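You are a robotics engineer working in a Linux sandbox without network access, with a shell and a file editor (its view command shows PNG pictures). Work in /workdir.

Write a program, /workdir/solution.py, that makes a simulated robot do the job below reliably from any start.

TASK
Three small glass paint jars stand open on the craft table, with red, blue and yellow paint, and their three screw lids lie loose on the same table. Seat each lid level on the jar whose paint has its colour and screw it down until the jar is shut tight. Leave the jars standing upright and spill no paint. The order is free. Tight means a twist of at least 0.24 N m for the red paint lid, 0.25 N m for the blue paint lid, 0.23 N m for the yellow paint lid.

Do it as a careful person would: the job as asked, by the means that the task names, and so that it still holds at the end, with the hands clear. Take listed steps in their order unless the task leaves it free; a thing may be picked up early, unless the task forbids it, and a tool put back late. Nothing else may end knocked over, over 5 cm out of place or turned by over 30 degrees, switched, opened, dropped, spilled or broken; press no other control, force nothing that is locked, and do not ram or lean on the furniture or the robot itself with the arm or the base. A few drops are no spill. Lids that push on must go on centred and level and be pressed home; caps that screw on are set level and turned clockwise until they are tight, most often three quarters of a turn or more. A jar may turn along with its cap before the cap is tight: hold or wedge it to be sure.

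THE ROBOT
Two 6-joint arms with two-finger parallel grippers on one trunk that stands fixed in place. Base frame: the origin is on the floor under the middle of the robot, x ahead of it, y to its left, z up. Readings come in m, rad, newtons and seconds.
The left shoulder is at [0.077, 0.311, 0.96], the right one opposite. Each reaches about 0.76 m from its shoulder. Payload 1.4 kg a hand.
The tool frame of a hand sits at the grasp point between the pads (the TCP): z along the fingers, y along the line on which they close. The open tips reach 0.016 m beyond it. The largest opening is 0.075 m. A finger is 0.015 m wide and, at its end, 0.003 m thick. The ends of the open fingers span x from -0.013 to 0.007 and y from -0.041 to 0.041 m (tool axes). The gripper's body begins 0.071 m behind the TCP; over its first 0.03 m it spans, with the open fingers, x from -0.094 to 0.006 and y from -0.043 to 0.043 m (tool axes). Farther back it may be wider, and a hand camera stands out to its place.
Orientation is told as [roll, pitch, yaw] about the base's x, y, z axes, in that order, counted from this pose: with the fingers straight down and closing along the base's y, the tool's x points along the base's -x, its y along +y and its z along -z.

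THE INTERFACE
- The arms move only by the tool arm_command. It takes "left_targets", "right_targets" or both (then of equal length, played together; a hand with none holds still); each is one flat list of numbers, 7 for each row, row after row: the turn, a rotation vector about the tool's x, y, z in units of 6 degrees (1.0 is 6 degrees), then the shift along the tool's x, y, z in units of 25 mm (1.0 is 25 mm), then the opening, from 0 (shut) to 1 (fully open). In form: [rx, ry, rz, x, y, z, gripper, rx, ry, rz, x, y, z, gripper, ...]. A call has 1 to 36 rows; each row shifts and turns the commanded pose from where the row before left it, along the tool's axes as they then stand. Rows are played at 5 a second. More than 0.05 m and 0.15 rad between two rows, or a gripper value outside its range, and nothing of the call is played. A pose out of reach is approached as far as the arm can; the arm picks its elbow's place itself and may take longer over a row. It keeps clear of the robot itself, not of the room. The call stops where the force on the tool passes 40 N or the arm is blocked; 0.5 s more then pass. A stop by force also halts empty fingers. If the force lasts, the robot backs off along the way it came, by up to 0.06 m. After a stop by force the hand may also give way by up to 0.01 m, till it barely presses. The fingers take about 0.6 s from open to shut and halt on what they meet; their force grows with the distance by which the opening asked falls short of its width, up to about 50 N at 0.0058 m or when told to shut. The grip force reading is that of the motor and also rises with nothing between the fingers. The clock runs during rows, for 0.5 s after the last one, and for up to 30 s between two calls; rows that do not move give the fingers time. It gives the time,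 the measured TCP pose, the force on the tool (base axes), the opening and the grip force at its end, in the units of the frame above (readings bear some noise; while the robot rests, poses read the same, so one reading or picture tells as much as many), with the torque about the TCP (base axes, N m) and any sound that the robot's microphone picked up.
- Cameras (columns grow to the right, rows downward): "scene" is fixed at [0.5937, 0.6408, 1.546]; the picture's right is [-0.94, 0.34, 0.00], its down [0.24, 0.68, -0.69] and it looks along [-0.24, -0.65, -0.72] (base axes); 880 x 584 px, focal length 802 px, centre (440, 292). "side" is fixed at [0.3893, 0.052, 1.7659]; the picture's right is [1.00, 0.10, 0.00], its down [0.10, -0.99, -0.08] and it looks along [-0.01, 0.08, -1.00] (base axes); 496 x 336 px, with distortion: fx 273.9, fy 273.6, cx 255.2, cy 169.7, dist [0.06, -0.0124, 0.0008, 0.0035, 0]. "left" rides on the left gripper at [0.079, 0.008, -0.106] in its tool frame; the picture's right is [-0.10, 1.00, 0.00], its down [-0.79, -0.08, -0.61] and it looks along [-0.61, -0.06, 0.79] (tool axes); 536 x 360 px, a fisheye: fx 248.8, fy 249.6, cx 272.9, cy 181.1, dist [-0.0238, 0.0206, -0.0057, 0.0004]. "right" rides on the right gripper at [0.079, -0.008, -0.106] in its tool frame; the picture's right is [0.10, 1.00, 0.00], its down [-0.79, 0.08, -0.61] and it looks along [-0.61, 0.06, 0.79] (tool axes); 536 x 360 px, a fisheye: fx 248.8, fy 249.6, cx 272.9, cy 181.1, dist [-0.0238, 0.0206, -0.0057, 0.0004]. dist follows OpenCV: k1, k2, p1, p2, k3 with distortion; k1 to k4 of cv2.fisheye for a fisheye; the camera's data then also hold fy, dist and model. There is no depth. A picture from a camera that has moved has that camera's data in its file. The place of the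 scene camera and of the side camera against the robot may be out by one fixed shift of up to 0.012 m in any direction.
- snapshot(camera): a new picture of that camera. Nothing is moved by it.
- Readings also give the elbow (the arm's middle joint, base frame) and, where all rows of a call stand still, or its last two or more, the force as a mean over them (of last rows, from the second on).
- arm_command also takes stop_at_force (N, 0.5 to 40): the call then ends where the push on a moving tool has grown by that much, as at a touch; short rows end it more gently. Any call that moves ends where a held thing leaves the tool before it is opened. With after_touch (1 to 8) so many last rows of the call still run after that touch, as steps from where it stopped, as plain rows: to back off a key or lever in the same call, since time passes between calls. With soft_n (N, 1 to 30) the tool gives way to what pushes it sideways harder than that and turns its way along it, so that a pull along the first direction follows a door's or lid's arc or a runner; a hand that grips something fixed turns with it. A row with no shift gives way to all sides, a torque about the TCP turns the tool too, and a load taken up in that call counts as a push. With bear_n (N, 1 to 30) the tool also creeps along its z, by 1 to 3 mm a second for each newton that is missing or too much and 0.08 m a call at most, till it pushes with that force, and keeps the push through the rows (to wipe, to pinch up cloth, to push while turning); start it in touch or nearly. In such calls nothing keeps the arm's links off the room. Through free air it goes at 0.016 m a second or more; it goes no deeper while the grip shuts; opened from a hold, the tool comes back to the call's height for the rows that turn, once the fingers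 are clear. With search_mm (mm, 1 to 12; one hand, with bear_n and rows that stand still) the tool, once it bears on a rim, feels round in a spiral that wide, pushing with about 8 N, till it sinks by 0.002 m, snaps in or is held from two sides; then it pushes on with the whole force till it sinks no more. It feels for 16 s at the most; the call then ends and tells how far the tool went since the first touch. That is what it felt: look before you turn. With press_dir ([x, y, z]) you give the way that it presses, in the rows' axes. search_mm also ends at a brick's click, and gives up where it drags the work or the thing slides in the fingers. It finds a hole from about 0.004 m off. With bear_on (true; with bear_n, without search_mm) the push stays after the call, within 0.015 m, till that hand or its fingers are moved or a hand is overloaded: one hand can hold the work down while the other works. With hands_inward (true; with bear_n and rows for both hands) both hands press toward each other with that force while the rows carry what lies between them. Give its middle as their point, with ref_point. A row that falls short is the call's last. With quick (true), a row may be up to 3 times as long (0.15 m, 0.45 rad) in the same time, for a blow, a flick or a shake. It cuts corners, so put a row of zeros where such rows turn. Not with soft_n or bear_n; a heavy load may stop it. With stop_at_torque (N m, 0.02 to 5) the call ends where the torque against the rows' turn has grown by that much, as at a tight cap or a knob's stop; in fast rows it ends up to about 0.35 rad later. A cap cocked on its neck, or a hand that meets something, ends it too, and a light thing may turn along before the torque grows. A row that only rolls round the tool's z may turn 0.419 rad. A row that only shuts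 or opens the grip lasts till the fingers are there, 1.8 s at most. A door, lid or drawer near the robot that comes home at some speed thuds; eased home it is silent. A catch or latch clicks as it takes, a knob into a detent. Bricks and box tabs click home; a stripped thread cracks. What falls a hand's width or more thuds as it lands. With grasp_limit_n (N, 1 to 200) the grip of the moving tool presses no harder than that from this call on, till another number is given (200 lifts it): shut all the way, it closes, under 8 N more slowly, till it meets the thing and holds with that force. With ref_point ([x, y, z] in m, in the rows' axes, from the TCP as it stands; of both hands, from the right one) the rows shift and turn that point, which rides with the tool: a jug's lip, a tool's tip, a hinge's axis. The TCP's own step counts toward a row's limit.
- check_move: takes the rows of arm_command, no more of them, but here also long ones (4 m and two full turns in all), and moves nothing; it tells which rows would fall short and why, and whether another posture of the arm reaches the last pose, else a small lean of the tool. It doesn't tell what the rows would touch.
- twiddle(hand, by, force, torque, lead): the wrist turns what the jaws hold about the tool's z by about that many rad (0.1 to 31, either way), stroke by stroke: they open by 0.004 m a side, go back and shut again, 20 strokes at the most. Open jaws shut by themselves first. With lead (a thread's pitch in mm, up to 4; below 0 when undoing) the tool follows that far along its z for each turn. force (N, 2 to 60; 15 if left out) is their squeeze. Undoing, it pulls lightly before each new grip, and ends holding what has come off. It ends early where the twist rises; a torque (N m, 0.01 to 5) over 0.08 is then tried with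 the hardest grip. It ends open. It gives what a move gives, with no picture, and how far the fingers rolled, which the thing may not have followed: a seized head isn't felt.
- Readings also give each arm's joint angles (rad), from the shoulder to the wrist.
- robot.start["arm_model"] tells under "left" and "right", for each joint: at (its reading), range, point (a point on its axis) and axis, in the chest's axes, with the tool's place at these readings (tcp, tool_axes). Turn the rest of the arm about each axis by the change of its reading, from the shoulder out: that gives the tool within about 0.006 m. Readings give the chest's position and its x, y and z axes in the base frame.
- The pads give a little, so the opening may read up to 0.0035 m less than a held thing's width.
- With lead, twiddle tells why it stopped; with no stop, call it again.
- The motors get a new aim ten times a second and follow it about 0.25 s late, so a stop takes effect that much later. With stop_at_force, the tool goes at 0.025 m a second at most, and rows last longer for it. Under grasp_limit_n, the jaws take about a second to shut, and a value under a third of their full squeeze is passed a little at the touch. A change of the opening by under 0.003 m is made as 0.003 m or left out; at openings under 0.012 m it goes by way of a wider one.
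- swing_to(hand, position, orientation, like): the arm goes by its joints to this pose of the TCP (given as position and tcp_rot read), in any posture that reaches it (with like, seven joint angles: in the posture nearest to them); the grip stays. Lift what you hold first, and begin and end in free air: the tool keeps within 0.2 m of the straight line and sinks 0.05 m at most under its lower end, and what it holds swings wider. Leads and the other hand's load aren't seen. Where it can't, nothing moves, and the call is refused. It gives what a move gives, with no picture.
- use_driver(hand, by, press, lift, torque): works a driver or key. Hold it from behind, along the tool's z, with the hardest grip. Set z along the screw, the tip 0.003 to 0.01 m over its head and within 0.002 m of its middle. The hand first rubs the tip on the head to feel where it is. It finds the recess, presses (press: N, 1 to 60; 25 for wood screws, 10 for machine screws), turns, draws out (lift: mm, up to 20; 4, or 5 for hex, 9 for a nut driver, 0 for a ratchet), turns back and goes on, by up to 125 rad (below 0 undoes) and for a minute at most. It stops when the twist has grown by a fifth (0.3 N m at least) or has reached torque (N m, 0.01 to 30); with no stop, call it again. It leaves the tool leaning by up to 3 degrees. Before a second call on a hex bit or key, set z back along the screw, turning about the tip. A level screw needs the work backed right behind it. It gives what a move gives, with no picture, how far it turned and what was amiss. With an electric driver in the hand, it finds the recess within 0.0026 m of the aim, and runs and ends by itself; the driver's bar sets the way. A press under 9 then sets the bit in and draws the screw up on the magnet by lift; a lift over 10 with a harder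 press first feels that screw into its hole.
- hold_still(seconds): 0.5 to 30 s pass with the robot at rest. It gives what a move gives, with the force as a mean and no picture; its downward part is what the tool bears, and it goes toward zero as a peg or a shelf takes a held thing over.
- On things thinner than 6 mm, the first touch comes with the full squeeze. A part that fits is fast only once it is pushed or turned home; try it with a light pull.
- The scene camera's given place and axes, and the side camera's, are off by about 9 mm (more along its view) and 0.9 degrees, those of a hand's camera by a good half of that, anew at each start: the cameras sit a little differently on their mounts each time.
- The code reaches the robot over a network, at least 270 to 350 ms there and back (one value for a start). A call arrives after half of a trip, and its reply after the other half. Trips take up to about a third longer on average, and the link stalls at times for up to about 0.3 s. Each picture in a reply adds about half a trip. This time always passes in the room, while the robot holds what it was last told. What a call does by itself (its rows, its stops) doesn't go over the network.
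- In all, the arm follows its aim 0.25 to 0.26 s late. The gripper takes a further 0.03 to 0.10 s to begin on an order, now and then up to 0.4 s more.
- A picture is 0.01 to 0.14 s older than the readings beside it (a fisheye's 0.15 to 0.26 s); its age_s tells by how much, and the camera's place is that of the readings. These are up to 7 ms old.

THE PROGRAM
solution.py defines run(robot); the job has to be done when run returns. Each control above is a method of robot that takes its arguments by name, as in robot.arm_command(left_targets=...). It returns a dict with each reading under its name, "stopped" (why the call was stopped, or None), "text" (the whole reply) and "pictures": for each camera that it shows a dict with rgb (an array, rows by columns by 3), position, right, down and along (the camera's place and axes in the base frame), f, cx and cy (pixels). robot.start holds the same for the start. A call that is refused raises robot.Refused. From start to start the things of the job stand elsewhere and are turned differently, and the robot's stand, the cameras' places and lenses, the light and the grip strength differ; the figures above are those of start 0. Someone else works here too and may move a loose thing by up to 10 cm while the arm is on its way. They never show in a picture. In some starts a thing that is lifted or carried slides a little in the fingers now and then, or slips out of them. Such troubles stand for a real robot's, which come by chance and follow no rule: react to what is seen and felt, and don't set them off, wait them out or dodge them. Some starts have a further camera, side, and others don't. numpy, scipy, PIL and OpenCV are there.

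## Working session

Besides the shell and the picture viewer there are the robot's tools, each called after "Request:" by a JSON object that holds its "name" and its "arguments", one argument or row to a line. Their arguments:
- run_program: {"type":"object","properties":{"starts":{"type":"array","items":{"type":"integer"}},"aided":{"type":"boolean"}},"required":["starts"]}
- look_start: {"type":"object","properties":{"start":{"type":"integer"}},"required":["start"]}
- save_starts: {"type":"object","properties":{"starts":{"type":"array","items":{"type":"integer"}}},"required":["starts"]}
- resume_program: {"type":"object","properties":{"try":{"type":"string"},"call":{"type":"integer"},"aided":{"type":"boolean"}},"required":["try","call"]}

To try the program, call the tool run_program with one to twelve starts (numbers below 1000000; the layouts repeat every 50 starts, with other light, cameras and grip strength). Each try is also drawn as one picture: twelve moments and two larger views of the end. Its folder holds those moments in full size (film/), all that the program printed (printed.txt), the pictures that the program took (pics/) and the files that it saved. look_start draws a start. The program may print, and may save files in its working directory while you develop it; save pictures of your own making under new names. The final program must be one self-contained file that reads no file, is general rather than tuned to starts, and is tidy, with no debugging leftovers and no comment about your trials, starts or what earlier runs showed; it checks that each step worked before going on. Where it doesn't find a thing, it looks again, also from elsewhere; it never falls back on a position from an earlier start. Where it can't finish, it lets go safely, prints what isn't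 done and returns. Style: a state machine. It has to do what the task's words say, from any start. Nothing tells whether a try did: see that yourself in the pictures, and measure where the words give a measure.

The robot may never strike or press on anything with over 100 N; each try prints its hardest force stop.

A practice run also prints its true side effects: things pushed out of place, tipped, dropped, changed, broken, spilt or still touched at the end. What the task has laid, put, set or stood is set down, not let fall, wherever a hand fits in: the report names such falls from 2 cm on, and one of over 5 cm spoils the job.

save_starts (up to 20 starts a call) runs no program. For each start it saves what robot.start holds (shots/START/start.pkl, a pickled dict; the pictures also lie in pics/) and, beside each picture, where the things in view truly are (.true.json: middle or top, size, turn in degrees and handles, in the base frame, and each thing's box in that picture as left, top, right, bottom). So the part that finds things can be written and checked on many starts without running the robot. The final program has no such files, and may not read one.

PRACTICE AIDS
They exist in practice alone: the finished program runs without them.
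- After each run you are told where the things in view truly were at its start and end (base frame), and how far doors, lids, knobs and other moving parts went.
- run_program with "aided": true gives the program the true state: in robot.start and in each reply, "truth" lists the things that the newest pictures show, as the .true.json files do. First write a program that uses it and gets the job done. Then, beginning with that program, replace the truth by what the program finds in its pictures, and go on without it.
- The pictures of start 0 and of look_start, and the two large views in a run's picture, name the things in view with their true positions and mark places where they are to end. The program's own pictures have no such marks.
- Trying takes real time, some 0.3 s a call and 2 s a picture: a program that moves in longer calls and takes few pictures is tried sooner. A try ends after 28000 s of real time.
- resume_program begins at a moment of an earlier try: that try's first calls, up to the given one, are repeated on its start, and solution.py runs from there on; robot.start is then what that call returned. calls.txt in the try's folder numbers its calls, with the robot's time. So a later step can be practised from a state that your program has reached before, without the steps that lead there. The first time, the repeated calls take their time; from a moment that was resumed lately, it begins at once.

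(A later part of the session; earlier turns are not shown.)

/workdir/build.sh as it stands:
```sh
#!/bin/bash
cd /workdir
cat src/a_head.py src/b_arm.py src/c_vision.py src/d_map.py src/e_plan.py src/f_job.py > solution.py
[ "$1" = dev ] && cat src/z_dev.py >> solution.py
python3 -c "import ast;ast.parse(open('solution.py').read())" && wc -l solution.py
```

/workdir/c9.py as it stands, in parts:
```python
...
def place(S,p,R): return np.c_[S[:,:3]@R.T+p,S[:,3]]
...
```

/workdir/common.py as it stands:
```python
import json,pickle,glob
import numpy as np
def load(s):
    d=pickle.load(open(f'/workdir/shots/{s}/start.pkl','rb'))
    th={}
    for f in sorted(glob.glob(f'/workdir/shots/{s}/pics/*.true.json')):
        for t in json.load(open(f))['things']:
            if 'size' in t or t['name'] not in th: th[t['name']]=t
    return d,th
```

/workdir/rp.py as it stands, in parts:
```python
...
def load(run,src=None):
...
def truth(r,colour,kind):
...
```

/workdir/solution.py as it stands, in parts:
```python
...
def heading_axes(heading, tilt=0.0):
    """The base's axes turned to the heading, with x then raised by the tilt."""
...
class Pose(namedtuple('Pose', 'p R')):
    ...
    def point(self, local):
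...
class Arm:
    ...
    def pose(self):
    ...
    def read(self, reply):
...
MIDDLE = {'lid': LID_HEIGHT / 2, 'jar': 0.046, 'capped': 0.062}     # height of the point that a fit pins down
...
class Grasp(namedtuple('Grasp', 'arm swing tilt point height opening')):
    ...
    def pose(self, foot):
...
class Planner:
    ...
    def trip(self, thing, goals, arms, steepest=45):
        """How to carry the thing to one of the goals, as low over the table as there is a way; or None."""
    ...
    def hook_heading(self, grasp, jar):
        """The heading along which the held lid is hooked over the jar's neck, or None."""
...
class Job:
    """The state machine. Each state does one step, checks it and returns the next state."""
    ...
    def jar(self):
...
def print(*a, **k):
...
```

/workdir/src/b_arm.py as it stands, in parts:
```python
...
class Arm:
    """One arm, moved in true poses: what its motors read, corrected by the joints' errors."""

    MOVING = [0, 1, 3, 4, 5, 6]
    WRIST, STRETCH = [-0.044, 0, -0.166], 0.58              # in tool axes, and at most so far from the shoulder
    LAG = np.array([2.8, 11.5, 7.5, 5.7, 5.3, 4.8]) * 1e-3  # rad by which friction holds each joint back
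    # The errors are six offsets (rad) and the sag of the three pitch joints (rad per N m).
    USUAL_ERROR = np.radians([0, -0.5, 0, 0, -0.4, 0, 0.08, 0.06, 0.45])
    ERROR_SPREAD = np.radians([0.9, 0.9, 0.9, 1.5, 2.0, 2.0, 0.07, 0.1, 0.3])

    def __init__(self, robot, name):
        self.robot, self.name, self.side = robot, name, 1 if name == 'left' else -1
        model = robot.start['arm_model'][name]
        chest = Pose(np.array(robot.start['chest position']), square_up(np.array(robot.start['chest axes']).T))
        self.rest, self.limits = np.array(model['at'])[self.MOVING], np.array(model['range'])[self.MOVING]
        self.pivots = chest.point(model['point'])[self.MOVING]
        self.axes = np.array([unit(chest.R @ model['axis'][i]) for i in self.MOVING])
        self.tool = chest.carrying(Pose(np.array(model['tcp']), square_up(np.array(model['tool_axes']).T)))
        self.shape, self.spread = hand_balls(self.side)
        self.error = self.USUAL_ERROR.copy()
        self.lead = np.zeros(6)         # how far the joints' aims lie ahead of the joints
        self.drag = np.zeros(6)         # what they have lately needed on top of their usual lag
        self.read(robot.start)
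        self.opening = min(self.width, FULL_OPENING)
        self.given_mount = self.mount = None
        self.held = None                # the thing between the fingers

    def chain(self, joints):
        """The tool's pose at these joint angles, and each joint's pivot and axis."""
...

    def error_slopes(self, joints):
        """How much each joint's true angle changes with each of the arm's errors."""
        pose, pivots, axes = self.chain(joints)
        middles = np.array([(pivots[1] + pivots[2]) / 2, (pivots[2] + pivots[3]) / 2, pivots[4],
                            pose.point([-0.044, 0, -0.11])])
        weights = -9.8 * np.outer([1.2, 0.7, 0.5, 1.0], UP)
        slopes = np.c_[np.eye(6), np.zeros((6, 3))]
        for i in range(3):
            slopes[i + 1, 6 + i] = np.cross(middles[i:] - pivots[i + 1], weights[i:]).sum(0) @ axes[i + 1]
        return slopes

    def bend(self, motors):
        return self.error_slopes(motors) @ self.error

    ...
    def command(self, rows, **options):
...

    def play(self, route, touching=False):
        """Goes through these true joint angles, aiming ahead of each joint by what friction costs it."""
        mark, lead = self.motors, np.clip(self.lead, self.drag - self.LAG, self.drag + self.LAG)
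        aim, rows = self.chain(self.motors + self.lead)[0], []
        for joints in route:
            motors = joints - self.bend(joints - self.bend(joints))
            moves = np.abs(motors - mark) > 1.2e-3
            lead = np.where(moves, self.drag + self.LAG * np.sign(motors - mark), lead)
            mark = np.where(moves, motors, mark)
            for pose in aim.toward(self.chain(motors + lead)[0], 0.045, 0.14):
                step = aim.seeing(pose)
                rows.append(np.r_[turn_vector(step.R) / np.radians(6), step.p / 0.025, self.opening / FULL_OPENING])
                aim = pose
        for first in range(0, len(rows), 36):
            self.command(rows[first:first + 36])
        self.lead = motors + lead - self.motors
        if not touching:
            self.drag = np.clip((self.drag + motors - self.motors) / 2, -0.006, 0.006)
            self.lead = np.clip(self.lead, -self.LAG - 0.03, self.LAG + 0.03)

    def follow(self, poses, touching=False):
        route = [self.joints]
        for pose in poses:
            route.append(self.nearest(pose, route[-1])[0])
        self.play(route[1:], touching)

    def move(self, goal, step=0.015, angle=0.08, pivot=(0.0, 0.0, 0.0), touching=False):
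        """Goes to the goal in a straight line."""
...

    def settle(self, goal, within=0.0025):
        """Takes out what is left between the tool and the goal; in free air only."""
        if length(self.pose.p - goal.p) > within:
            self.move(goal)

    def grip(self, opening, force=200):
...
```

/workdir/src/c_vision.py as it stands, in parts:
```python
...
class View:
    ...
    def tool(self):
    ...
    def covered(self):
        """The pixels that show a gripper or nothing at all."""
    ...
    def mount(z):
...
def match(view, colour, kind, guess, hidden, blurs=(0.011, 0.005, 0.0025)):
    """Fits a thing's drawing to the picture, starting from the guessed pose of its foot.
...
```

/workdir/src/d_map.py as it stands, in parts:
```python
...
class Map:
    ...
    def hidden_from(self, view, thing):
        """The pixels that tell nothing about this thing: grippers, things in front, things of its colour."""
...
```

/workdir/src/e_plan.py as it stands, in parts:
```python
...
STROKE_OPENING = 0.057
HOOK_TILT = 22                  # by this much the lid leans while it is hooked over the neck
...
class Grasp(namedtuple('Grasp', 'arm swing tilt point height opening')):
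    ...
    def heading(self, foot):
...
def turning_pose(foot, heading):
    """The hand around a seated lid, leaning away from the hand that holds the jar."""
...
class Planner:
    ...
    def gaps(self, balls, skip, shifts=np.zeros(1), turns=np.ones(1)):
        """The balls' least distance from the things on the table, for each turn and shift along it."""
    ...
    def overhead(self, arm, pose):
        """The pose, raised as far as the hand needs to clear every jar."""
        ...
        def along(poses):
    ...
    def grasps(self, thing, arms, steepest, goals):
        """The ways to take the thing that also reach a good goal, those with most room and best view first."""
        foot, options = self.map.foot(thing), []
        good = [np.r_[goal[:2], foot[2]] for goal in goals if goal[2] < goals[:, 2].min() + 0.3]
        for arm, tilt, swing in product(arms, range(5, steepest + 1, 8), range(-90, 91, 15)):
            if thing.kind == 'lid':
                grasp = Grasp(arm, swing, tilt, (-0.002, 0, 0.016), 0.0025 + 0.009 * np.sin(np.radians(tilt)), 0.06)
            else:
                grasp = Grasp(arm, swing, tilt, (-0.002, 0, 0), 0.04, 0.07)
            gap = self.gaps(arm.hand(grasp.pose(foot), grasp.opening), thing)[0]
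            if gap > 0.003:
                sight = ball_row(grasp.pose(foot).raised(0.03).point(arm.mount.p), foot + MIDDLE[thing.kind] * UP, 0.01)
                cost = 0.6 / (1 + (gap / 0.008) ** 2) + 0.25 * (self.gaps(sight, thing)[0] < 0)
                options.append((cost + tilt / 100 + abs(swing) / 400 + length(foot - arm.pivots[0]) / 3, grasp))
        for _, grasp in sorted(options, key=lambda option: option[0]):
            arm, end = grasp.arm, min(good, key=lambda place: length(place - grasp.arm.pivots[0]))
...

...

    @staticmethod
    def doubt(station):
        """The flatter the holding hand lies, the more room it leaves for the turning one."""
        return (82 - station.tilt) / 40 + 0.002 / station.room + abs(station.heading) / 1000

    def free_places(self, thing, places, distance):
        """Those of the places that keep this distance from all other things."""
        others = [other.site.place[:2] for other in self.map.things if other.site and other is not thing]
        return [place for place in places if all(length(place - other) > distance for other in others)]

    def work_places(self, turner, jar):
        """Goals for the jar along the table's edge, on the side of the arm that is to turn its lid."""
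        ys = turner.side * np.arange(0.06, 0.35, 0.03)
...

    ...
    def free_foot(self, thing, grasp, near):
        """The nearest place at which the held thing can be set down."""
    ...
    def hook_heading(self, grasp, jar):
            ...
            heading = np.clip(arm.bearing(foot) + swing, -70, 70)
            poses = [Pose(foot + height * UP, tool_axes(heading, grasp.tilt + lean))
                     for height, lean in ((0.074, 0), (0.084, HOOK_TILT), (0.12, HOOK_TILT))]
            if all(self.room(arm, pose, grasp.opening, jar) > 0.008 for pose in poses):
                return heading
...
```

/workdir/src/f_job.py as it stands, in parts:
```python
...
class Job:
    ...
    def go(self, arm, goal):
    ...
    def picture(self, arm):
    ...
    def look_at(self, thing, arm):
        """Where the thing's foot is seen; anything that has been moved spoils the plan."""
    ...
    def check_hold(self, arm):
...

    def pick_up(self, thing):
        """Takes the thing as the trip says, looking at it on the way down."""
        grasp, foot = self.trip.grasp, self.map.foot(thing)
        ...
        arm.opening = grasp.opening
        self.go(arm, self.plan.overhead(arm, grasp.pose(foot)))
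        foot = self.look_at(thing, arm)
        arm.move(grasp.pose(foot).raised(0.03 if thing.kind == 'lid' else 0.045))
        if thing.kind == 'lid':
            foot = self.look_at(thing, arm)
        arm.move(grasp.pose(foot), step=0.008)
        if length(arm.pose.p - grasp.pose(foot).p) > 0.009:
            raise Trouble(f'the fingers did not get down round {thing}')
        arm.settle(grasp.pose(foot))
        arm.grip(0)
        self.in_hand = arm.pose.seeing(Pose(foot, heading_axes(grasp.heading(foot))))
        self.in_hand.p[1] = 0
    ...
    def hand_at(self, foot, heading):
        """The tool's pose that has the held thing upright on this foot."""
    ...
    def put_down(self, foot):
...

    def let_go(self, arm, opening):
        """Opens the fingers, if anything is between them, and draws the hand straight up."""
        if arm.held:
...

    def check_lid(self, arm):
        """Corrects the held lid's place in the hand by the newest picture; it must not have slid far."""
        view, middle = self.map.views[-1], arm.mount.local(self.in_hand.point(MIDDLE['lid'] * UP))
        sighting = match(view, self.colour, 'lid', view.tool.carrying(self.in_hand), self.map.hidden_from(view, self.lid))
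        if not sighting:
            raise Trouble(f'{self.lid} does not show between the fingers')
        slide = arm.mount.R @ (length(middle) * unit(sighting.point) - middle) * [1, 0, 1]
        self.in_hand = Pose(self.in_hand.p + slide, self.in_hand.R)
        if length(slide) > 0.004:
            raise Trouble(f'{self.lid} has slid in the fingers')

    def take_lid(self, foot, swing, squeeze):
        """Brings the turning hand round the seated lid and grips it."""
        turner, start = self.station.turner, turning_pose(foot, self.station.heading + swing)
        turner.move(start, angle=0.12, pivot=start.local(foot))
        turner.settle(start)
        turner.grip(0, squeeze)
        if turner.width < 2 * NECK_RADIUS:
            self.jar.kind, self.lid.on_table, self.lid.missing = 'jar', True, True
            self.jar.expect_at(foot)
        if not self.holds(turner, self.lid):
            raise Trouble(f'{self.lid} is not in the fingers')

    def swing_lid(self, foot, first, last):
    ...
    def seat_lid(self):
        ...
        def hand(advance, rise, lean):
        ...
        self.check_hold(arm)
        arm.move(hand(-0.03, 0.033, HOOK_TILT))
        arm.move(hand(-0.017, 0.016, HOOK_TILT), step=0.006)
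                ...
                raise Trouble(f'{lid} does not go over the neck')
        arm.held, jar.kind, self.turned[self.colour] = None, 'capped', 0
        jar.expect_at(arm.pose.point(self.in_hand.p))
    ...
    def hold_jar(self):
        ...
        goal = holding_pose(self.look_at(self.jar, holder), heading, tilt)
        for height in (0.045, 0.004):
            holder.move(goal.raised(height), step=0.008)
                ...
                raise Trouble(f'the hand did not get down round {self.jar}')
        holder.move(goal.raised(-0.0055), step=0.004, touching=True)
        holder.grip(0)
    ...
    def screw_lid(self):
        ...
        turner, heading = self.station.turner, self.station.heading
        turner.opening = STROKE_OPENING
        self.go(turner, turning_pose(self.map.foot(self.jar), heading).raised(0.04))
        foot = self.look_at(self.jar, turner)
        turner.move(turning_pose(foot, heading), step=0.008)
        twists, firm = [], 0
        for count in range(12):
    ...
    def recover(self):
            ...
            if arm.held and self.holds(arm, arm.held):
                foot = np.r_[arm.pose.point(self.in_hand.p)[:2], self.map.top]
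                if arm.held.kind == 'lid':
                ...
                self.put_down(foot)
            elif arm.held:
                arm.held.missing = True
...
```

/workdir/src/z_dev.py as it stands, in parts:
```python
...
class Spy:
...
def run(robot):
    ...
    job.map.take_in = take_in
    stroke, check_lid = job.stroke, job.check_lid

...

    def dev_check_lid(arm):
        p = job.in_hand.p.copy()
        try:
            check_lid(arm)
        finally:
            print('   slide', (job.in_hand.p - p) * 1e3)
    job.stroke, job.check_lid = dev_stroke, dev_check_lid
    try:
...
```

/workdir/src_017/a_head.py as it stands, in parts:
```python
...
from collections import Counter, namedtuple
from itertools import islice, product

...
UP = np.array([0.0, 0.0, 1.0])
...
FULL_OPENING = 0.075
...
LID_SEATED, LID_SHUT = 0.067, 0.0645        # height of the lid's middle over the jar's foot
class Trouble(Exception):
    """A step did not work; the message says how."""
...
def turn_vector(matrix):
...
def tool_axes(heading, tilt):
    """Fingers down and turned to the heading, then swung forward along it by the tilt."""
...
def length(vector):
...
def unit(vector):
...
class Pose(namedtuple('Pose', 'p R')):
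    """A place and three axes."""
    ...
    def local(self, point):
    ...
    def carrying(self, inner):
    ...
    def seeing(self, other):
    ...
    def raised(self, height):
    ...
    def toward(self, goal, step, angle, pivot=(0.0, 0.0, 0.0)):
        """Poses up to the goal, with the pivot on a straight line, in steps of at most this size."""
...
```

```bash
cd /workdir; grep -v "^   look\|^   stroke" runs/019_start11/dev.txt | sed -n 4,36p | cut -c1-100 | tr '\n' ';'; echo; python3 c11.py 019_start11 92 106 yj yl | cut -c1-220; python3 c11.py 019_start12 35 44 yl | cut -c1-220
```

```text
[70s #32] fetch_lid yellow;[88s #42] seat_lid yellow;   slide [-1.9  0.  -1.3];seat_lid: the yellow lid does not go over the neck;[104s #51] recover yellow;[114s #57] fetch_lid yellow;[130s #66] seat_lid yellow;   slide [1.2 0.  0.8];seat_lid: the yellow lid does not go over the neck;[150s #76] recover yellow;[161s #82] fetch_lid yellow;[175s #91] seat_lid yellow;seat_lid: the yellow jar cannot be made out;[183s #95] recover yellow;[195s #101] search yellow;   #104 right hand out of reach, approached as far as the arm can: row 9 (row 9: joint 4 at its end ;[204s #105] bring_jar blue;[204s #105] move_jar blue;[232s #120] fetch_lid blue;   #121 right hand out of reach, approached as far as the arm can: row 18 (row 18: joint 4 at its en;[255s #130] seat_lid blue;   slide [-0.5  0.  -0.4];[276s #143] hold_jar blue;hold_jar: the hand did not get down round the blue jar;[291s #147] recover blue;[295s #149] hold_jar blue;hold_jar: the hand did not get down round the blue jar;[300s #152] recover blue;[304s #154] hold_jar blue;hold_jar: the hand did not get down round the blue jar;[310s #157] recover blue;[313s #159] bring_jar red;[313s #159] move_jar red;
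92 r t176.7 6 [ 406.  -279.3  870.8] [ -4.  -1. -61.] w 0.0428 F [-4.0, 1.2, -2.6]  | yj [ 414. -218.  794.] y-10 t0 | yl [ 406. -283.  861.] y-97 t1 
93 r t180.8 16 [ 369.7 -230.4  877.7] [  2. -22.   8.] w 0.0428 F [-0.8, 0.6, 0.6]  | yj [ 414. -218.  794.] y-10 t0 | yl [ 376. -226.  877.] y-29 t22 
94 r t182.7 5 [ 380.  -228.9  857.9] [  2. -21.   8.] w 0.0428 F [-2.9, -0.1, 0.6]  | yj [ 414. -218.  794.] y-10 t0 | yl [ 386. -224.  857.] y-29 t21 
95 snapshot {'camera': 'right'}  | yj [ 414. -218.  794.] y-10 t0 | yl [ 386. -224.  857.] y-29 t21
96 l t184.5 1 [ 253.   420.7 1022.6] [ 1. -1. -3.] w 0.0302 F [-1.1, -0.3, -0.4]  | yj [ 414. -218.  794.] y-10 t0 | yl [ 386. -224.  857.] y-29 t21 
97 r t189.0 18 [ 401.  -301.   780.4] [ -4.  -2. -65.] w 0.0428 F [-0.6, 1.8, 1.4]  | yj [ 414. -218.  794.] y-10 t0 | yl [ 401. -305.  772.] y-100 t0 
98 r t190.6 3 [ 403.2 -299.2  776. ] [ -4.  -1. -64.] w 0.0428 F [-4.7, -0.1, 1.9]  | yj [ 414. -218.  794.] y-10 t0 | yl [ 403. -305.  768.] y-100 t0 
99 r t191.9 1 [ 404.7 -299.5  775.7] [ -4.  -1. -64.] w 0.0599 F [-2.8, -0.8, 1.6]  | yj [ 414. -218.  794.] y-10 t0 | yl [ 403. -305.  767.] y-100 t0 
100 r t194.2 7 [ 401.5 -299.9  872.9] [ -5.  -1. -64.] w 0.0599 F [-0.6, 0.5, -3.3]  | yj [ 414. -218.  794.] y-10 t0 | yl [ 403. -305.  767.] y-100 t0 
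101 r t195.2 1 [ 400.7 -299.9  873.3] [ -5.  -1. -64.] w 0.0599 F [1.8, -0.6, -1.7]  | yj [ 414. -218.  794.] y-10 t0 | yl [ 403. -305.  767.] y-100 t0 
102 r t200.1 16 [ 452.3 -168.5  945. ] [ 3. -9. 29.] w 0.0748 F [-1.4, -0.9, -1.1]  | yj [ 414. -218.  794.] y-10 t0 | yl [ 403. -305.  767.] y-100 t0 
103 snapshot {'camera': 'right'}  | yj [ 414. -218.  794.] y-10 t0 | yl [ 403. -305.  767.] y-100 t0
104 r t203.6 11 [ 422.  -118.5  984.4] [ 3. -2.  2.] w 0.0748 F [-5.5, -3.2, -1.9]  | yj [ 414. -218.  794.] y-10 t0 | yl [ 403. -305.  767.] y-100 t0 right hand out of reach, approached as far as the arm can: row 9 (row
105 snapshot {'camera': 'right'}  | yj [ 414. -218.  794.] y-10 t0 | yl [ 403. -305.  767.] y-100 t0
106 r t209.9 14 [612.2 -22.6 858.7] [  5. -41.  21.] w 0.0697 F [-4.4, -2.1, 0.2]  | yj [ 414. -218.  794.] y-10 t0 | yl [ 403. -305.  767.] y-100 t0 
35 snapshot {'camera': 'right'}  | yl [ 560. -210.  767.] y-90 t0
36 r t77.1 4 [ 553.9 -209.1  778.6] [ -2. -13.  10.] w 0.0602 F [0.8, -1.1, 0.7]  | yl [ 560. -210.  767.] y-90 t0 
37 r t78.8 1 [ 553.4 -209.4  777.4] [ -3. -12.  10.] w 0.0423 F [0.7, 1.0, 2.8]  | yl [ 560. -211.  768.] y-90 t0 
38 r t80.0 2 [ 552.1 -209.6  783.3] [ -3. -12.  11.] w 0.0423 F [-5.4, -1.3, -2.0]  | yl [ 559. -212.  773.] y-90 t1 
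39 r t82.2 7 [ 494.4 -151.3  785. ] [ -2. -12.  19.] w 0.0423 F [6.4, 2.5, -2.3]  | yl [ 501. -153.  774.] y-81 t1 
40 r t83.6 3 [ 470.3 -143.8  785.6] [ -3. -12.  21.] w 0.0423 F [5.7, 1.6, -1.5]  | yl [ 476. -146.  775.] y-79 t0 
41 r t85.7 6 [ 471.  -143.   870.7] [ -3. -12.  21.] w 0.0423 F [0.8, -0.9, -2.9]  | yl [ 477. -144.  859.] y-79 t1 
42 r t87.9 7 [ 379.1 -168.3  886.2] [ -2. -35.  22.] w 0.0423 F [4.0, 2.2, 1.0]  | yl [ 387. -166.  879.] y-77 t22 
43 r t89.5 4 [ 386.8 -165.7  864. ] [ -3. -34.  23.] w 0.0423 F [-1.1, -0.4, 1.2]  | yl [ 394. -163.  857.] y-77 t21 
44 snapshot {'camera': 'right'}  | yl [ 394. -163.  857.] y-77 t21
```

```bash
cd /workdir; python3 lp.py v/a.png 3 1.2 019_start12:44,63@90,0,450,260 019_start11:95@90,0,450,260 019_start4:165,245@90,0,450,260 019_start11:103@90,0,450,260; grep -h "slide" runs/019*/dev.txt | tr '\n' ';'
```

```text
   slide [-3.8  0.  -2.6];   slide [0.6 0.  0.4];   slide [ 0.  0. -0.];   slide [-0.6  0.  -0.5];   slide [-0.8  0.  -0.6];   slide [-1.2  0.  -0.8];   slide [-1.9  0.  -1.3];   slide [1.2 0.  0.8];   slide [-0.5  0.  -0.4];   slide [-0.4  0.  -0.3];   slide [0.2 0.  0.1];   slide [-3.8  0.  -3.1];   slide [1.1 0.  0.8];   slide [-1.2  0.  -0.8];   slide [0.6 0.  0.4];   slide [-1.5  0.  -1.1];   slide [0.4 0.  0.2];   slide [-0.7  0.  -0.5];   slide [0.1 0.  0. ];   slide [-0.4  0.  -0.3];   slide [0.3 0.  0.1];   slide [0.3 0.  0.2];   slide [0.4 0.  0.2];   slide [-2.4  0.  -1.7];   slide [1.7 0.  1.2];   slide [0. 0. 0.];   slide [-0.5  0.  -0.4];   slide [1.1 0.  0.8];   slide [-0.8  0.  -0.6];   slide [-0.1  0.  -0. ];   slide [-1.3  0.  -0.8];
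```

View /workdir/v/a.png

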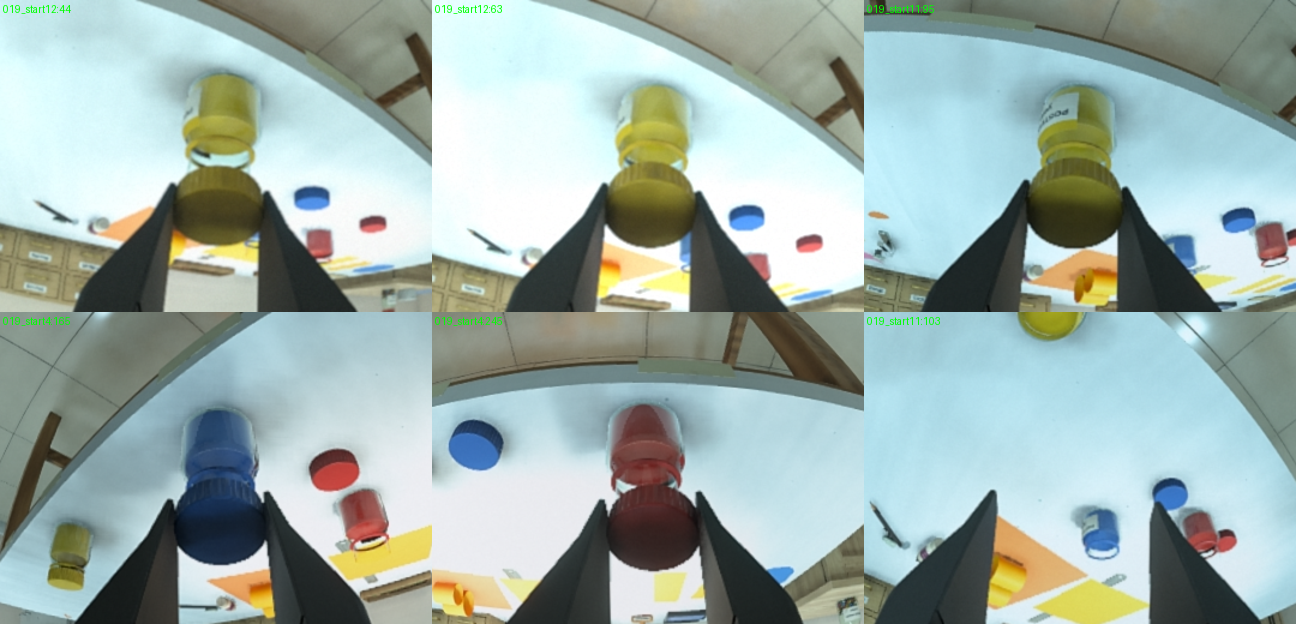

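```bash
cd /workdir; cat > g2.py <<'E'
from rp import *
import os
np.set_printoptions(precision=1,suppress=True,linewidth=200)
os.chdir('/workdir'); 
for run in sys.argv[1:]:
    src=open(f'runs/{run}/solution.py').read().split('# ======================================================================== development')[0]
    open(f'/tmp/s_{run}.py','w').write(src)
    m,f=load(run,f'/tmp/s_{run}.py'); job=m.Job(f); cl=job.check_lid; out=[]
    def chk(arm):
        r=f.L[f.i][2]; l,j=truth(r,job.colour,'lid'),truth(r,job.colour,'jar')
        h=job.plan.hook_heading(job.trip.grasp,job.jar); R=m.heading_axes(h)
        tr=np.array(l['centre'])-np.r_[j['centre'][:2],0.76]
        e=lambda: (arm.pose.point(job.in_hand.point(m.MIDDLE['lid']*m.UP))-job.jar.seen-tr)@R*1e3
        e0=e()
        try: cl(arm)
        finally: out.append(f'{run} #{f.i} {job.colour} tilt {job.trip.grasp.tilt} before {e0} after {e()}')
    job.check_lid=chk
    with contextlib.redirect_stdout(io.StringIO()):
        try: job.run()
        except End: pass
    print('\n'.join(out),flush=True)
E
(python3 g2.py 019_start2 019_start10 019_start11 > v/a.log 2>&1 &); python3 g2.py 019_start12 019_start4 019_start5; sleep 25; cat v/a.log
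```

```text
019_start12 #44 yellow tilt 13 before [1.2 1.  0.3] after [2.7 1.1 5. ]
019_start12 #63 yellow tilt 5 before [0.7 2.2 2.2] after [0.1 2.2 1. ]
019_start12 #171 blue tilt 21 before [ 1.4 -0.3 -0.6] after [ 1.8 -0.3  0.8]
019_start4 #45 yellow tilt 5 before [1.7 0.9 1.6] after [ 0.6  0.9 -0.2]
019_start4 #270 red tilt 5 before [ 2.6 -1.8  0.6] after [ 2.5 -1.8  0.6]
019_start4 #334 blue tilt 13 before [1.6 0.8 1.4] after [1.8 0.8 2. ]
019_start5 #44 yellow tilt 5 before [1.9 1.7 2.2] after [1.2 1.7 1. ]
019_start5 #169 blue tilt 5 before [2.3 1.3 0.8] after [2.8 1.3 1.7]
019_start5 #232 red tilt 5 before [ 0.6 -0.4  2. ] after [ 0.7 -0.3  2.1]
019_start5 #288 blue tilt 13 before [ 1.4  1.2 -0.3] after [2.  1.2 1.1]
019_start2 #45 yellow tilt 5 before [ 1.8 -0.8  2.6] after [ 1.4 -0.8  2. ]
019_start2 #156 blue tilt 5 before [-0.3 -0.4  2. ] after [ 0.5 -0.4  3.7]
019_start2 #179 blue tilt 5 before [ 1.5 -0.2  1.4] after [ 1.2 -0.2  0.9]
019_start2 #203 blue tilt 5 before [ 2.3  0.7 -0.1] after [2.7 0.6 0.7]
019_start2 #262 blue tilt 5 before [3.1 0.3 0.2] after [3.  0.3 0.1]
019_start2 #287 blue tilt 5 before [ 3.6 -0.   0.6] after [ 3.8 -0.   1. ]
019_start2 #312 blue tilt 5 before [1.7 0.3 0.6] after [1.5 0.3 0.4]
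019_start2 #337 blue tilt 5 before [3.8 0.9 0.4] after [3.6 0.9 0.1]
019_start2 #362 blue tilt 5 before [2.2 0.1 1.7] after [1.9 0.1 1.3]
019_start2 #414 red tilt 5 before [-1.7 -1.   1.5] after [-0.3 -1.   4.1]
019_start10 #46 yellow tilt 13 before [-3.  -1.1  0.2] after [-1.4 -1.1  4.6]
019_start10 #65 yellow tilt 5 before [ 2.6 -0.6  3.2] after [ 2.2 -0.6  2.5]
019_start10 #90 yellow tilt 5 before [ 2.9 -0.1  3. ] after [ 2.9 -0.1  3. ]
019_start10 #132 blue tilt 21 before [ 3.1  0.2 -0.2] after [3.3 0.2 0.6]
019_start10 #248 red tilt 13 before [-1.6  0.   1.4] after [-1.3  0.   2.4]
019_start10 #308 yellow tilt 13 before [ 0.2 -0.2  1.3] after [ 0.7 -0.2  2.7]
```

```bash
cd /workdir; python3 - <<'E'
def sub(path, old, new):
    s=open(path).read(); assert s.count(old)==1,(path,old[:60],s.count(old)); open(path,'w').write(s.replace(old,new))
def between(path, a, b, new):
    s=open(path).read(); i=s.index(a); j=s.index(b,i); open(path,'w').write(s[:i]+new+s[j:])
B='src/b_arm.py'
between(B,"    LAG = ","    # The errors are","""    # Friction holds each joint back by so many rad, and by so many more for each N m that it bears.
    LAG, LAG_BY_LOAD = np.array([2.5, 3.2, 4.2, 4.2, 4.0, 3.8]) * 1e-3, np.array([0, 1.0, 0.5, 2.8, 0, 0]) * 1e-3
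""")
between(B,"        self.lead = np.zeros(6)         # how","        self.opening = min(","""        self.read(robot.start)
        self.aim = self.motors          # the joint angles that the motors were last told
""")
between(B,"    def error_slopes(","    def bend(",'''    def loads(self, joints):
        """The torque of the arm's own weight on each joint."""
        pose, pivots, axes = self.chain(joints)
        middles = np.array([(pivots[1] + pivots[2]) / 2, (pivots[2] + pivots[3]) / 2, pivots[4],
                            pose.point([-0.044, 0, -0.11])])
        weights = -9.8 * np.outer([1.2, 0.7, 0.5, 1.0], UP)
        return np.r_[0, [np.cross(middles[i:] - pivots[i + 1], weights[i:]).sum(0) @ axes[i + 1] for i in range(3)], 0, 0]

    def error_slopes(self, joints):
        """How much each joint's true angle changes with each of the arm's errors."""
        return np.c_[np.eye(6), np.diag(self.loads(joints))[:, 1:4]]

    def lag(self, joints):
        return self.LAG + self.LAG_BY_LOAD * np.abs(self.loads(joints))

''')
sub(B,"            self.lead = np.zeros(6)\n            raise","            self.aim = self.motors\n            raise")
between(B,"    def play(","    def follow(",'''    def play(self, route, touching=False):
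        """Goes through these true joint angles, aiming ahead of each joint by what friction costs it.

        What is missed in free air is partly made up for in the moves that follow.
        """
        mark, lead = self.motors, np.clip((self.aim - self.motors) / self.lag(self.motors), -1, 1)
        told, rows = self.chain(self.aim)[0], []
        for joints in route:
            motors = joints - self.bend(joints - self.bend(joints))
            moves = np.abs(motors - mark) > 1.2e-3
            lead, mark = np.where(moves, np.sign(motors - mark), lead), np.where(moves, motors, mark)
            aim = np.clip(motors + lead * self.lag(motors), *(self.limits + [0.02, -0.02]).T)
            for pose in told.toward(self.chain(aim)[0], 0.045, 0.14):
                step = told.seeing(pose)
                rows.append(np.r_[turn_vector(step.R) / np.radians(6), step.p / 0.025, self.opening / FULL_OPENING])
                told = pose
        for first in range(0, len(rows), 36):
            self.command(rows[first:first + 36])
        self.aim, missed = aim, motors - self.motors
        if 'out of reach' in self.reply['text']:
            self.aim = aim - missed
        elif not touching:
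            self.aim = aim - 0.35 * np.clip(missed, -0.02, 0.02)

''')
sub(B,'''    def settle(self, goal, within=0.0025):
        """Takes out what is left between the tool and the goal; in free air only."""
        if length(self.pose.p - goal.p) > within:
            self.move(goal)
''','''    def settle(self, goal, **options):
        """Goes to the goal through free air, and tries again while the tool is left well off it."""
        self.move(goal, **options)
        for within in (0.0025, 0.004):
            if length(self.pose.p - goal.p) > within:
                self.move(goal)
''')
P='src/e_plan.py'
sub(P,"0.0025 + 0.009 * np.sin(np.radians(tilt)), 0.06)","0.0025 + 0.009 * np.sin(np.radians(tilt)), 0.064)")
sub(P,"""            poses = [Pose(foot + height * UP, tool_axes(heading, grasp.tilt + lean))
                     for height, lean in ((0.074, 0), (0.084, HOOK_TILT), (0.12, HOOK_TILT))]
""","""            poses = [Pose(foot + heading_axes(heading) @ place, tool_axes(heading, grasp.tilt + lean)) for place, lean in (
                ((0, 0, 0.074), 0), ((-0.01, 0, 0.082), HOOK_TILT), ((-0.022, 0, 0.1), HOOK_TILT), ((-0.01, 0, 0.12), HOOK_TILT))]
""")
J='src/f_job.py'
between(J,"        self.go(arm, self.plan.overhead(arm, grasp.pose(foot)))","        arm.grip(0)\n        self.in_hand",'''        self.go(arm, self.plan.overhead(arm, grasp.pose(foot)))
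        foot = self.look_at(thing, arm)
        if thing.kind == 'lid':
            arm.move(grasp.pose(foot).raised(0.04))
            foot = self.look_at(thing, arm)
        self.reach_round(arm, thing, grasp.pose(foot), 0.022 if thing.kind == 'lid' else 0.055)
''')
sub(J,'''    def pick_up(self, thing):
''','''    @staticmethod
    def reach_round(arm, thing, goal, height):
        """Lines the open hand up at this height over the goal, and lowers it round the thing."""
        arm.settle(goal.raised(height))
        arm.move(goal, step=0.008)
        if length(arm.pose.p - goal.p) > 0.009:
            raise Trouble(f'the fingers did not get down round {thing}')
        if arm.pose.p[2] - goal.p[2] > 0.002:
            arm.move(goal.raised(-0.001))

    def pick_up(self, thing):
''')
between(J,"    def check_lid(","    def take_lid(",'''    def check_lid(self, arm):
        """Makes sure by the newest picture that the held lid has not slid."""
        view, middle = self.map.views[-1], arm.mount.local(self.in_hand.point(MIDDLE['lid'] * UP))
        sighting = match(view, self.colour, 'lid', view.tool.carrying(self.in_hand), self.map.hidden_from(view, self.lid))
        if not sighting or length(length(middle) * unit(sighting.point) - middle) > 0.006:
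            raise Trouble(f'{self.lid} has slid in the fingers')

    def lifts_jar(self, arm):
        """Raises the lid a little, and tells whether its thread has caught so that the jar comes along."""
        def jar_in_picture():
            view = self.picture(arm)
            return match(view, self.colour, 'capped', view.tool.carrying(under_lid), view.covered())

        start, under_lid = arm.pose, Pose(self.in_hand.point((MIDDLE['lid'] - LID_SEATED) * UP), self.in_hand.R)
        before = jar_in_picture()
        arm.move(start.raised(0.016), step=0.005)
        after = jar_in_picture()
        caught = before and after and after.misfit < before.misfit + 0.03 and length(after.point - before.point) < 0.003
        if caught:
            arm.move(start.raised(-0.002), step=0.004, touching=True)
        return caught

''')
sub(J,"""        turner.move(start, angle=0.12, pivot=start.local(foot))
        turner.settle(start)
""","""        turner.opening = STROKE_OPENING
        turner.settle(start, angle=0.12, pivot=start.local(foot))
""")
between(J,"        arm.move(hand(-0.03, 0.033, HOOK_TILT))","        arm.held, jar.kind, self.turned",'''        arm.move(hand(-0.008, 0.034, HOOK_TILT))
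        self.check_hold(arm)
        foot = self.look_at(jar, arm)
        self.check_lid(arm)
        pivot = self.in_hand.point(self.LID_EDGE)
        arm.settle(hand(-0.016, 0.013, HOOK_TILT), step=0.006)
        for advance, rise, lean in self.HOOK:
            goal = hand(advance, rise, lean)
            arm.move(goal, step=0.004, angle=0.04, pivot=pivot, touching=advance > 0)
            off = arm.pose.point(pivot) - goal.point(pivot)
            if lean and off @ ahead > 0.006:
                arm.move(hand(-0.003, 0.02, lean), step=0.006)
                raise Trouble(f'{lid} drags its jar along')
        self.check_hold(arm)
        height = arm.pose.point(self.in_hand.point(MIDDLE['lid'] * UP))[2] - foot[2]
        if height > LID_SEATED + 0.0035 and not self.lifts_jar(arm):
            raise Trouble(f'{lid} does not go over the neck')
''')
between(J,"        for height in (0.045, 0.004):","        holder.move(goal.raised(-0.0055)",'''        self.reach_round(holder, self.jar, goal.raised(0.004), 0.065)
''')
sub(J,"""        turner.opening = STROKE_OPENING
        self.go(turner, turning_pose(self.map.foot(self.jar), heading).raised(0.04))
        foot = self.look_at(self.jar, turner)
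        turner.move(turning_pose(foot, heading), step=0.008)
""","""        turner.opening = STROKE_OPENING + 0.008
        self.go(turner, turning_pose(self.map.foot(self.jar), heading).raised(0.04))
        foot = self.look_at(self.jar, turner)
        self.reach_round(turner, self.lid, turning_pose(foot, heading), 0.02)
""")
between(J,"                foot = np.r_[arm.pose.point(self.in_hand.p)[:2], self.map.top]","            elif arm.held:",'''                with suppress(Trouble):
                    self.put_aside(arm)
''')
sub(J,'''    def let_go(self, arm, opening):
''','''    def put_aside(self, arm):
        """Sets a held jar down where it is, and a held lid on the nearest free place."""
        foot = np.r_[arm.pose.point(self.in_hand.p)[:2], self.map.top]
        if arm.held.kind == 'lid':
            foot = self.plan.free_foot(arm.held, self.trip.grasp, foot)
            over = self.hand_at(foot + 0.007 * UP, self.trip.grasp.heading(foot))
            self.go(arm, over)
            if length(arm.pose.p - over.p) > 0.015:
                raise Trouble(f'{arm.held} does not get down to the table')
        self.put_down(foot)

    def let_go(self, arm, opening):
''')
sub('src/a_head.py',"from itertools","from contextlib import suppress\nfrom itertools")
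s=open('src/z_dev.py').read()
i=s.index("    def dev_check_lid"); j=s.index("    job.stroke, job.check_lid")
s=s[:i]+'''    def dev_check_lid(arm):
        lifts = lifts_jar(arm)
        print('   lifts_jar', lifts)
        return lifts
'''+s[j:]
s=s.replace("stroke, check_lid = job.stroke, job.check_lid","stroke, lifts_jar = job.stroke, job.lifts_jar").replace("job.stroke, job.check_lid =","job.stroke, job.lifts_jar =")
open('src/z_dev.py','w').write(s)
E
./build.sh dev; (python3 t3.py $(seq 0 19) > v/a.log 2>&1 &); python3 t3.py $(seq 20 39) > v/b.log 2>&1; sleep 20; cat v/a.log v/b.log | grep -c .; cat v/a.log v/b.log | grep "NONE\|!!!\|hook N\|Error\|lift0.0[28]"; grep -n "lead\b" src/*.py | grep -v "b_arm"
```

```text
1509 solution.py
120
30 b l W8 jar[l s0 t21 lift0.022 n26] at [0.37 0.18] hd (50, 82, 0.015) lid[NONE] back[l s0 t13 lift0.007 n26] 0.000 4.7s
src/e_plan.py:85:        """True joint angles that lead straight up, across and straight down to the goal."""
```

```bash
cd /workdir; python3 - <<'E'
def sub(path, old, new):
    s=open(path).read(); assert s.count(old)==1,(path,old[:60],s.count(old)); open(path,'w').write(s.replace(old,new))
P='src/e_plan.py'
sub(P,"for arm, tilt, swing in product(arms, range(5, steepest + 1, 8), range(-90, 91, 15)):","for arm, tilt, swing, narrowed in product(arms, range(5, steepest + 1, 8), range(-90, 91, 15), (0, 0.006)):")
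sub(P,"np.sin(np.radians(tilt)), 0.064)","np.sin(np.radians(tilt)), 0.064 - narrowed)")
sub(P,"(-0.002, 0, 0), 0.04, 0.07)","(-0.002, 0, 0), 0.04, 0.072 - narrowed)")
sub(P,"0.25 * (self.gaps(sight, thing)[0] < 0)","0.25 * (self.gaps(sight, thing)[0] < 0) + 40 * narrowed")
E
./build.sh dev; python3 t3.py 30 2 10 11 | cut -c1-170
```

```text
1509 solution.py
30 y r  at [ 0.377 -0.008] hd (-42, 71, 0.024) lid[r s0 t5 lift0.007 n21] hook 42.65 0.7s
30 b l W8 jar[l s-15 t37 lift0.007 n53] at [0.37 0.24] hd (50, 82, 0.015) lid[l s30 t21 lift0.007 n15] hook -10.9 back[l s0 t13 lift0.007 n31] 0.010 3.1s
30 r l W8 jar[l s0 t21 lift0.007 n19] at [0.37 0.18] hd (50, 82, 0.015) lid[l s0 t5 lift0.007 n6] hook -21.1 back[l s0 t21 lift0.007 n19] 0.000 3.1s
2 y r W10 jar[r s0 t5 lift0.007 n11] at [ 0.32 -0.15] hd (-54, 71, 0.014) lid[r s0 t5 lift0.007 n10] hook 29.98 back[r s0 t5 lift0.007 n11] 0.000 2.8s
2 b l W10 jar[l s0 t13 lift0.007 n19] at [0.32 0.15] hd (54, 71, 0.014) lid[l s15 t5 lift0.007 n10] hook -29.9 back[l s0 t5 lift0.007 n17] 0.000 2.9s
2 r l W10 jar[l s0 t5 lift0.007 n22] at [0.32 0.33] hd (54, 74, 0.012) lid[l s0 t5 lift0.007 n17] hook 6.605 back[l s0 t5 lift0.007 n22] 0.000 2.4s
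10 y r W10 jar[r s0 t13 lift0.007 n11] at [ 0.42 -0.12] hd (-34, 82, 0.028) lid[r s0 t13 lift0.007 n18] hook 26.54 back[r s0 t5 lift0.007 n11] 0.000 1.8s
10 b r W10 jar[r s0 t29 lift0.007 n25] at [ 0.42 -0.21] hd (-30, 82, 0.03) lid[r s45 t21 lift0.007 n21] hook 14.01 back[r s0 t29 lift0.007 n25] 0.000 4.3s
10 r l W10 jar[l s0 t37 lift0.007 n23] at [0.42 0.21] hd (30, 82, 0.03) lid[l s0 t13 lift0.007 n10] hook -14.0 back[l s0 t29 lift0.007 n22] 0.000 3.6s
11 y r W10 jar[r s0 t5 lift0.007 n8] at [ 0.42 -0.21] hd (-30, 82, 0.03) lid[r s0 t13 lift0.007 n10] hook 14.03 back[r s0 t5 lift0.007 n8] 0.000 1.7s
11 b l W10 jar[r s0 t37 lift0.007 n28] at [0.42 0.09] hd (34, 82, 0.025) lid[l s-45 t21 lift0.007 n10] hook -30.2 back[l s0 t37 lift0.007 n22] 0.010 3.2s
11 r l W10 jar[l s-15 t13 lift0.007 n12] at [0.42 0.12] hd (34, 82, 0.028) lid[l s0 t5 lift0.007 n6] hook -26.5 back[l s0 t13 lift0.007 n12] 0.000 1.7s
```

Request:
{"name": "run_program", "arguments": {
  "starts": [2,10,11,12,4,5],
  "aided": true
}}

```text
start 2: the program ran to its end; ended at 652 s after 338 calls; force stops 0; side effects: none; picture: runs/020_start2/film.png
truly, at the start (base frame, m): red paint jar middle [0.515, 0.202, 0.794], turned 137.0 degrees; blue paint jar middle [0.474, 0.033, 0.794], turned 91.0 degrees; yellow paint jar middle [0.407, -0.115, 0.794], turned -173.0 degrees; yellow paint lid middle [0.46, -0.21, 0.767], turned -90.0 degrees; blue paint lid middle [0.41, 0.02, 0.767], turned -90.0 degrees; red paint lid middle [0.42, 0.17, 0.767], turned -90.0 degrees; small paper ring middle [0.691, -0.067, 0.781], its own corners [[0.697, -0.095, 0.762], [0.684, -0.093, 0.76], [0.689, -0.039, 0.76], [0.702, -0.04, 0.762]], 34% lying open
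truly, at the end (base frame, m): red paint jar middle [0.516, 0.204, 0.794], turned 122.0 degrees; blue paint jar middle [0.474, 0.034, 0.794], turned 72.0 degrees; yellow paint jar middle [0.41, -0.119, 0.794], turned -177.0 degrees; red paint lid middle [0.516, 0.204, 0.824], turned 1.0 degrees; yellow paint lid middle [0.41, -0.119, 0.824], turned 12.0 degrees; paper beak middle [0.585, -0.465, 0.761], its own corners [[0.574, -0.451, 0.761], [0.581, -0.482, 0.761], [0.596, -0.479, 0.761], [0.589, -0.448, 0.761]], 100% lying open; paper tail middle [0.59, -0.55, 0.761], its own corners [[0.581, -0.521, 0.761], [0.577, -0.569, 0.762], [0.583, -0.572, 0.762], [0.618, -0.538, 0.761]], 100% lying open
truly, parts that move: stapler top turns from -9 (shut) to -140 (open) degrees: -8.9 at the start, -8.9 to -8.9 on the way, -8.9 at the end
tight 3 troubles {}

start 10: the program ran to its end; ended at 677 s after 334 calls; force stops 0; side effects: none; picture: runs/020_start10/film.png
truly, at the start (base frame, m): red paint jar middle [0.623, 0.107, 0.794], turned 32.0 degrees; blue paint jar middle [0.618, -0.122, 0.794], turned -140.0 degrees; yellow paint jar middle [0.51, -0.11, 0.794], turned 123.0 degrees; red paint lid middle [0.52, 0.12, 0.767], turned -90.0 degrees; blue paint lid middle [0.51, -0.03, 0.767], turned -90.0 degrees; yellow paint lid middle [0.56, -0.26, 0.767], turned -90.0 degrees
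truly, at the end (base frame, m): red paint jar middle [0.627, 0.102, 0.794], turned 29.0 degrees; blue paint jar middle [0.62, -0.123, 0.794], turned -141.0 degrees; yellow paint jar middle [0.51, -0.107, 0.794], turned 121.0 degrees; yellow paint lid middle [0.51, -0.107, 0.824], turned 18.0 degrees
truly, parts that move: stapler top turns from -9 (shut) to -140 (open) degrees: -8.9 at the start, -8.9 to -8.9 on the way, -8.9 at the end; staple magazine turns from -7 (shut) to 2 (open) degrees: -6.6 at the start, -6.6 to -6.6 on the way, -6.6 at the end
tight 3 troubles {}

start 11: the program ran to its end; ended at 645 s after 323 calls; force stops 0; side effects: none; picture: runs/020_start11/film.png
truly, at the start (base frame, m): red paint jar middle [0.523, 0.099, 0.794], turned 135.0 degrees; blue paint jar middle [0.606, -0.013, 0.794], turned 26.0 degrees; yellow paint jar middle [0.483, -0.199, 0.794], turned -10.0 degrees; blue paint lid middle [0.51, 0.02, 0.767], turned -90.0 degrees; yellow paint lid middle [0.56, -0.21, 0.767], turned -90.0 degrees; red paint lid middle [0.52, 0.17, 0.767], turned -90.0 degrees
truly, at the end (base frame, m): red paint jar middle [0.522, 0.098, 0.794], turned 134.0 degrees; blue paint jar middle [0.613, -0.015, 0.794], turned 46.0 degrees; yellow paint jar middle [0.483, -0.207, 0.794], turned -11.0 degrees; yellow paint lid middle [0.483, -0.207, 0.824], turned -13.0 degrees
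truly, parts that move: stapler top turns from -9 (shut) to -140 (open) degrees: -8.9 at the start, -8.9 to -8.9 on the way, -8.9 at the end
tight 3 troubles {}

start 12: the program ran to its end; ended at 654 s after 336 calls; force stops 0; side effects: none; picture: runs/020_start12/film.png
truly, at the start (base frame, m): red paint jar middle [0.62, 0.147, 0.794], turned 169.0 degrees; blue paint jar middle [0.59, 0.001, 0.794], turned -122.0 degrees; yellow paint jar middle [0.581, -0.136, 0.794], turned 29.0 degrees; blue paint lid middle [0.51, 0.02, 0.767], turned -90.0 degrees; red paint lid middle [0.52, 0.17, 0.767], turned -90.0 degrees; yellow paint lid middle [0.56, -0.21, 0.767], turned -90.0 degrees
truly, at the end (base frame, m): red paint jar middle [0.616, 0.143, 0.794], turned -170.0 degrees; blue paint jar middle [0.593, -0.003, 0.794], turned -123.0 degrees; yellow paint jar middle [0.585, -0.14, 0.794], turned 29.0 degrees
truly, parts that move: stapler top turns from -9 (shut) to -140 (open) degrees: -8.9 at the start, -8.9 to -8.9 on the way, -8.9 at the end
tight 3 troubles {}

start 4: the program ran to its end; ended at 651 s after 327 calls; force stops 0; side effects: none; picture: runs/020_start4/film.png
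truly, at the start (base frame, m): red paint jar middle [0.498, 0.172, 0.794], turned 124.0 degrees; blue paint jar middle [0.484, -0.123, 0.794], turned 47.0 degrees; yellow paint jar middle [0.319, -0.113, 0.794], turned 55.0 degrees; yellow paint lid middle [0.46, -0.21, 0.767], turned -90.0 degrees; blue paint lid middle [0.41, 0.02, 0.767], turned -90.0 degrees; red paint lid middle [0.42, 0.17, 0.767], turned -90.0 degrees; small paper ring middle [0.691, -0.067, 0.781], its own corners [[0.697, -0.095, 0.762], [0.684, -0.093, 0.76], [0.689, -0.039, 0.76], [0.702, -0.04, 0.762]], 34% lying open
truly, at the end (base frame, m): red paint jar middle [0.487, 0.177, 0.794], turned 119.0 degrees; blue paint jar middle [0.487, -0.12, 0.794], turned 42.0 degrees; yellow paint jar middle [0.32, -0.115, 0.794], turned 54.0 degrees; yellow paint lid middle [0.32, -0.115, 0.824], turned 101.0 degrees; red paint lid middle [0.487, 0.177, 0.824], turned 0.0 degrees; blue paint lid middle [0.487, -0.12, 0.824], turned -27.0 degrees; paper beak middle [0.585, -0.465, 0.761], its own corners [[0.574, -0.451, 0.761], [0.581, -0.482, 0.761], [0.596, -0.479, 0.761], [0.589, -0.448, 0.761]], 100% lying open; paper tail middle [0.59, -0.55, 0.761], its own corners [[0.581, -0.521, 0.761], [0.577, -0.569, 0.762], [0.583, -0.572, 0.762], [0.618, -0.538, 0.761]], 100% lying open
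truly, parts that move: stapler top turns from -9 (shut) to -140 (open) degrees: -8.9 at the start, -8.9 to -8.9 on the way, -8.9 at the end
tight 3 troubles {}

start 5: the program ran to its end; ended at 648 s after 336 calls; force stops 0; side effects: none; picture: runs/020_start5/film.png
truly, at the start (base frame, m): red paint jar middle [0.506, 0.176, 0.794], turned 99.0 degrees; blue paint jar middle [0.455, -0.135, 0.794], turned -93.0 degrees; yellow paint jar middle [0.385, -0.19, 0.794], turned -1.0 degrees; yellow paint lid middle [0.46, -0.21, 0.767], turned -90.0 degrees; blue paint lid middle [0.41, 0.02, 0.767], turned -90.0 degrees; red paint lid middle [0.42, 0.17, 0.767], turned -90.0 degrees
truly, at the end (base frame, m): red paint jar middle [0.508, 0.175, 0.794], turned 98.0 degrees; blue paint jar middle [0.456, -0.133, 0.794], turned -93.0 degrees; yellow paint jar middle [0.387, -0.192, 0.794], turned -1.0 degrees; yellow paint lid middle [0.387, -0.192, 0.824], turned 80.0 degrees; red paint lid middle [0.508, 0.175, 0.824], turned 4.0 degrees; blue paint lid middle [0.456, -0.133, 0.824], turned -20.0 degrees; paper beak middle [0.585, -0.465, 0.761], its own corners [[0.574, -0.451, 0.761], [0.581, -0.482, 0.761], [0.596, -0.479, 0.761], [0.589, -0.448, 0.761]], 100% lying open; paper tail middle [0.59, -0.55, 0.761], its own corners [[0.581, -0.521, 0.761], [0.577, -0.569, 0.762], [0.583, -0.572, 0.762], [0.618, -0.538, 0.761]], 100% lying open
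truly, parts that move: stapler top turns from -9 (shut) to -140 (open) degrees: -8.9 at the start, -8.9 to -8.9 on the way, -8.9 at the end; staple magazine turns from -7 (shut) to 2 (open) degrees: -6.6 at the start, -6.6 to -6.6 on the way, -6.6 at the end
tight 3 troubles {}
```

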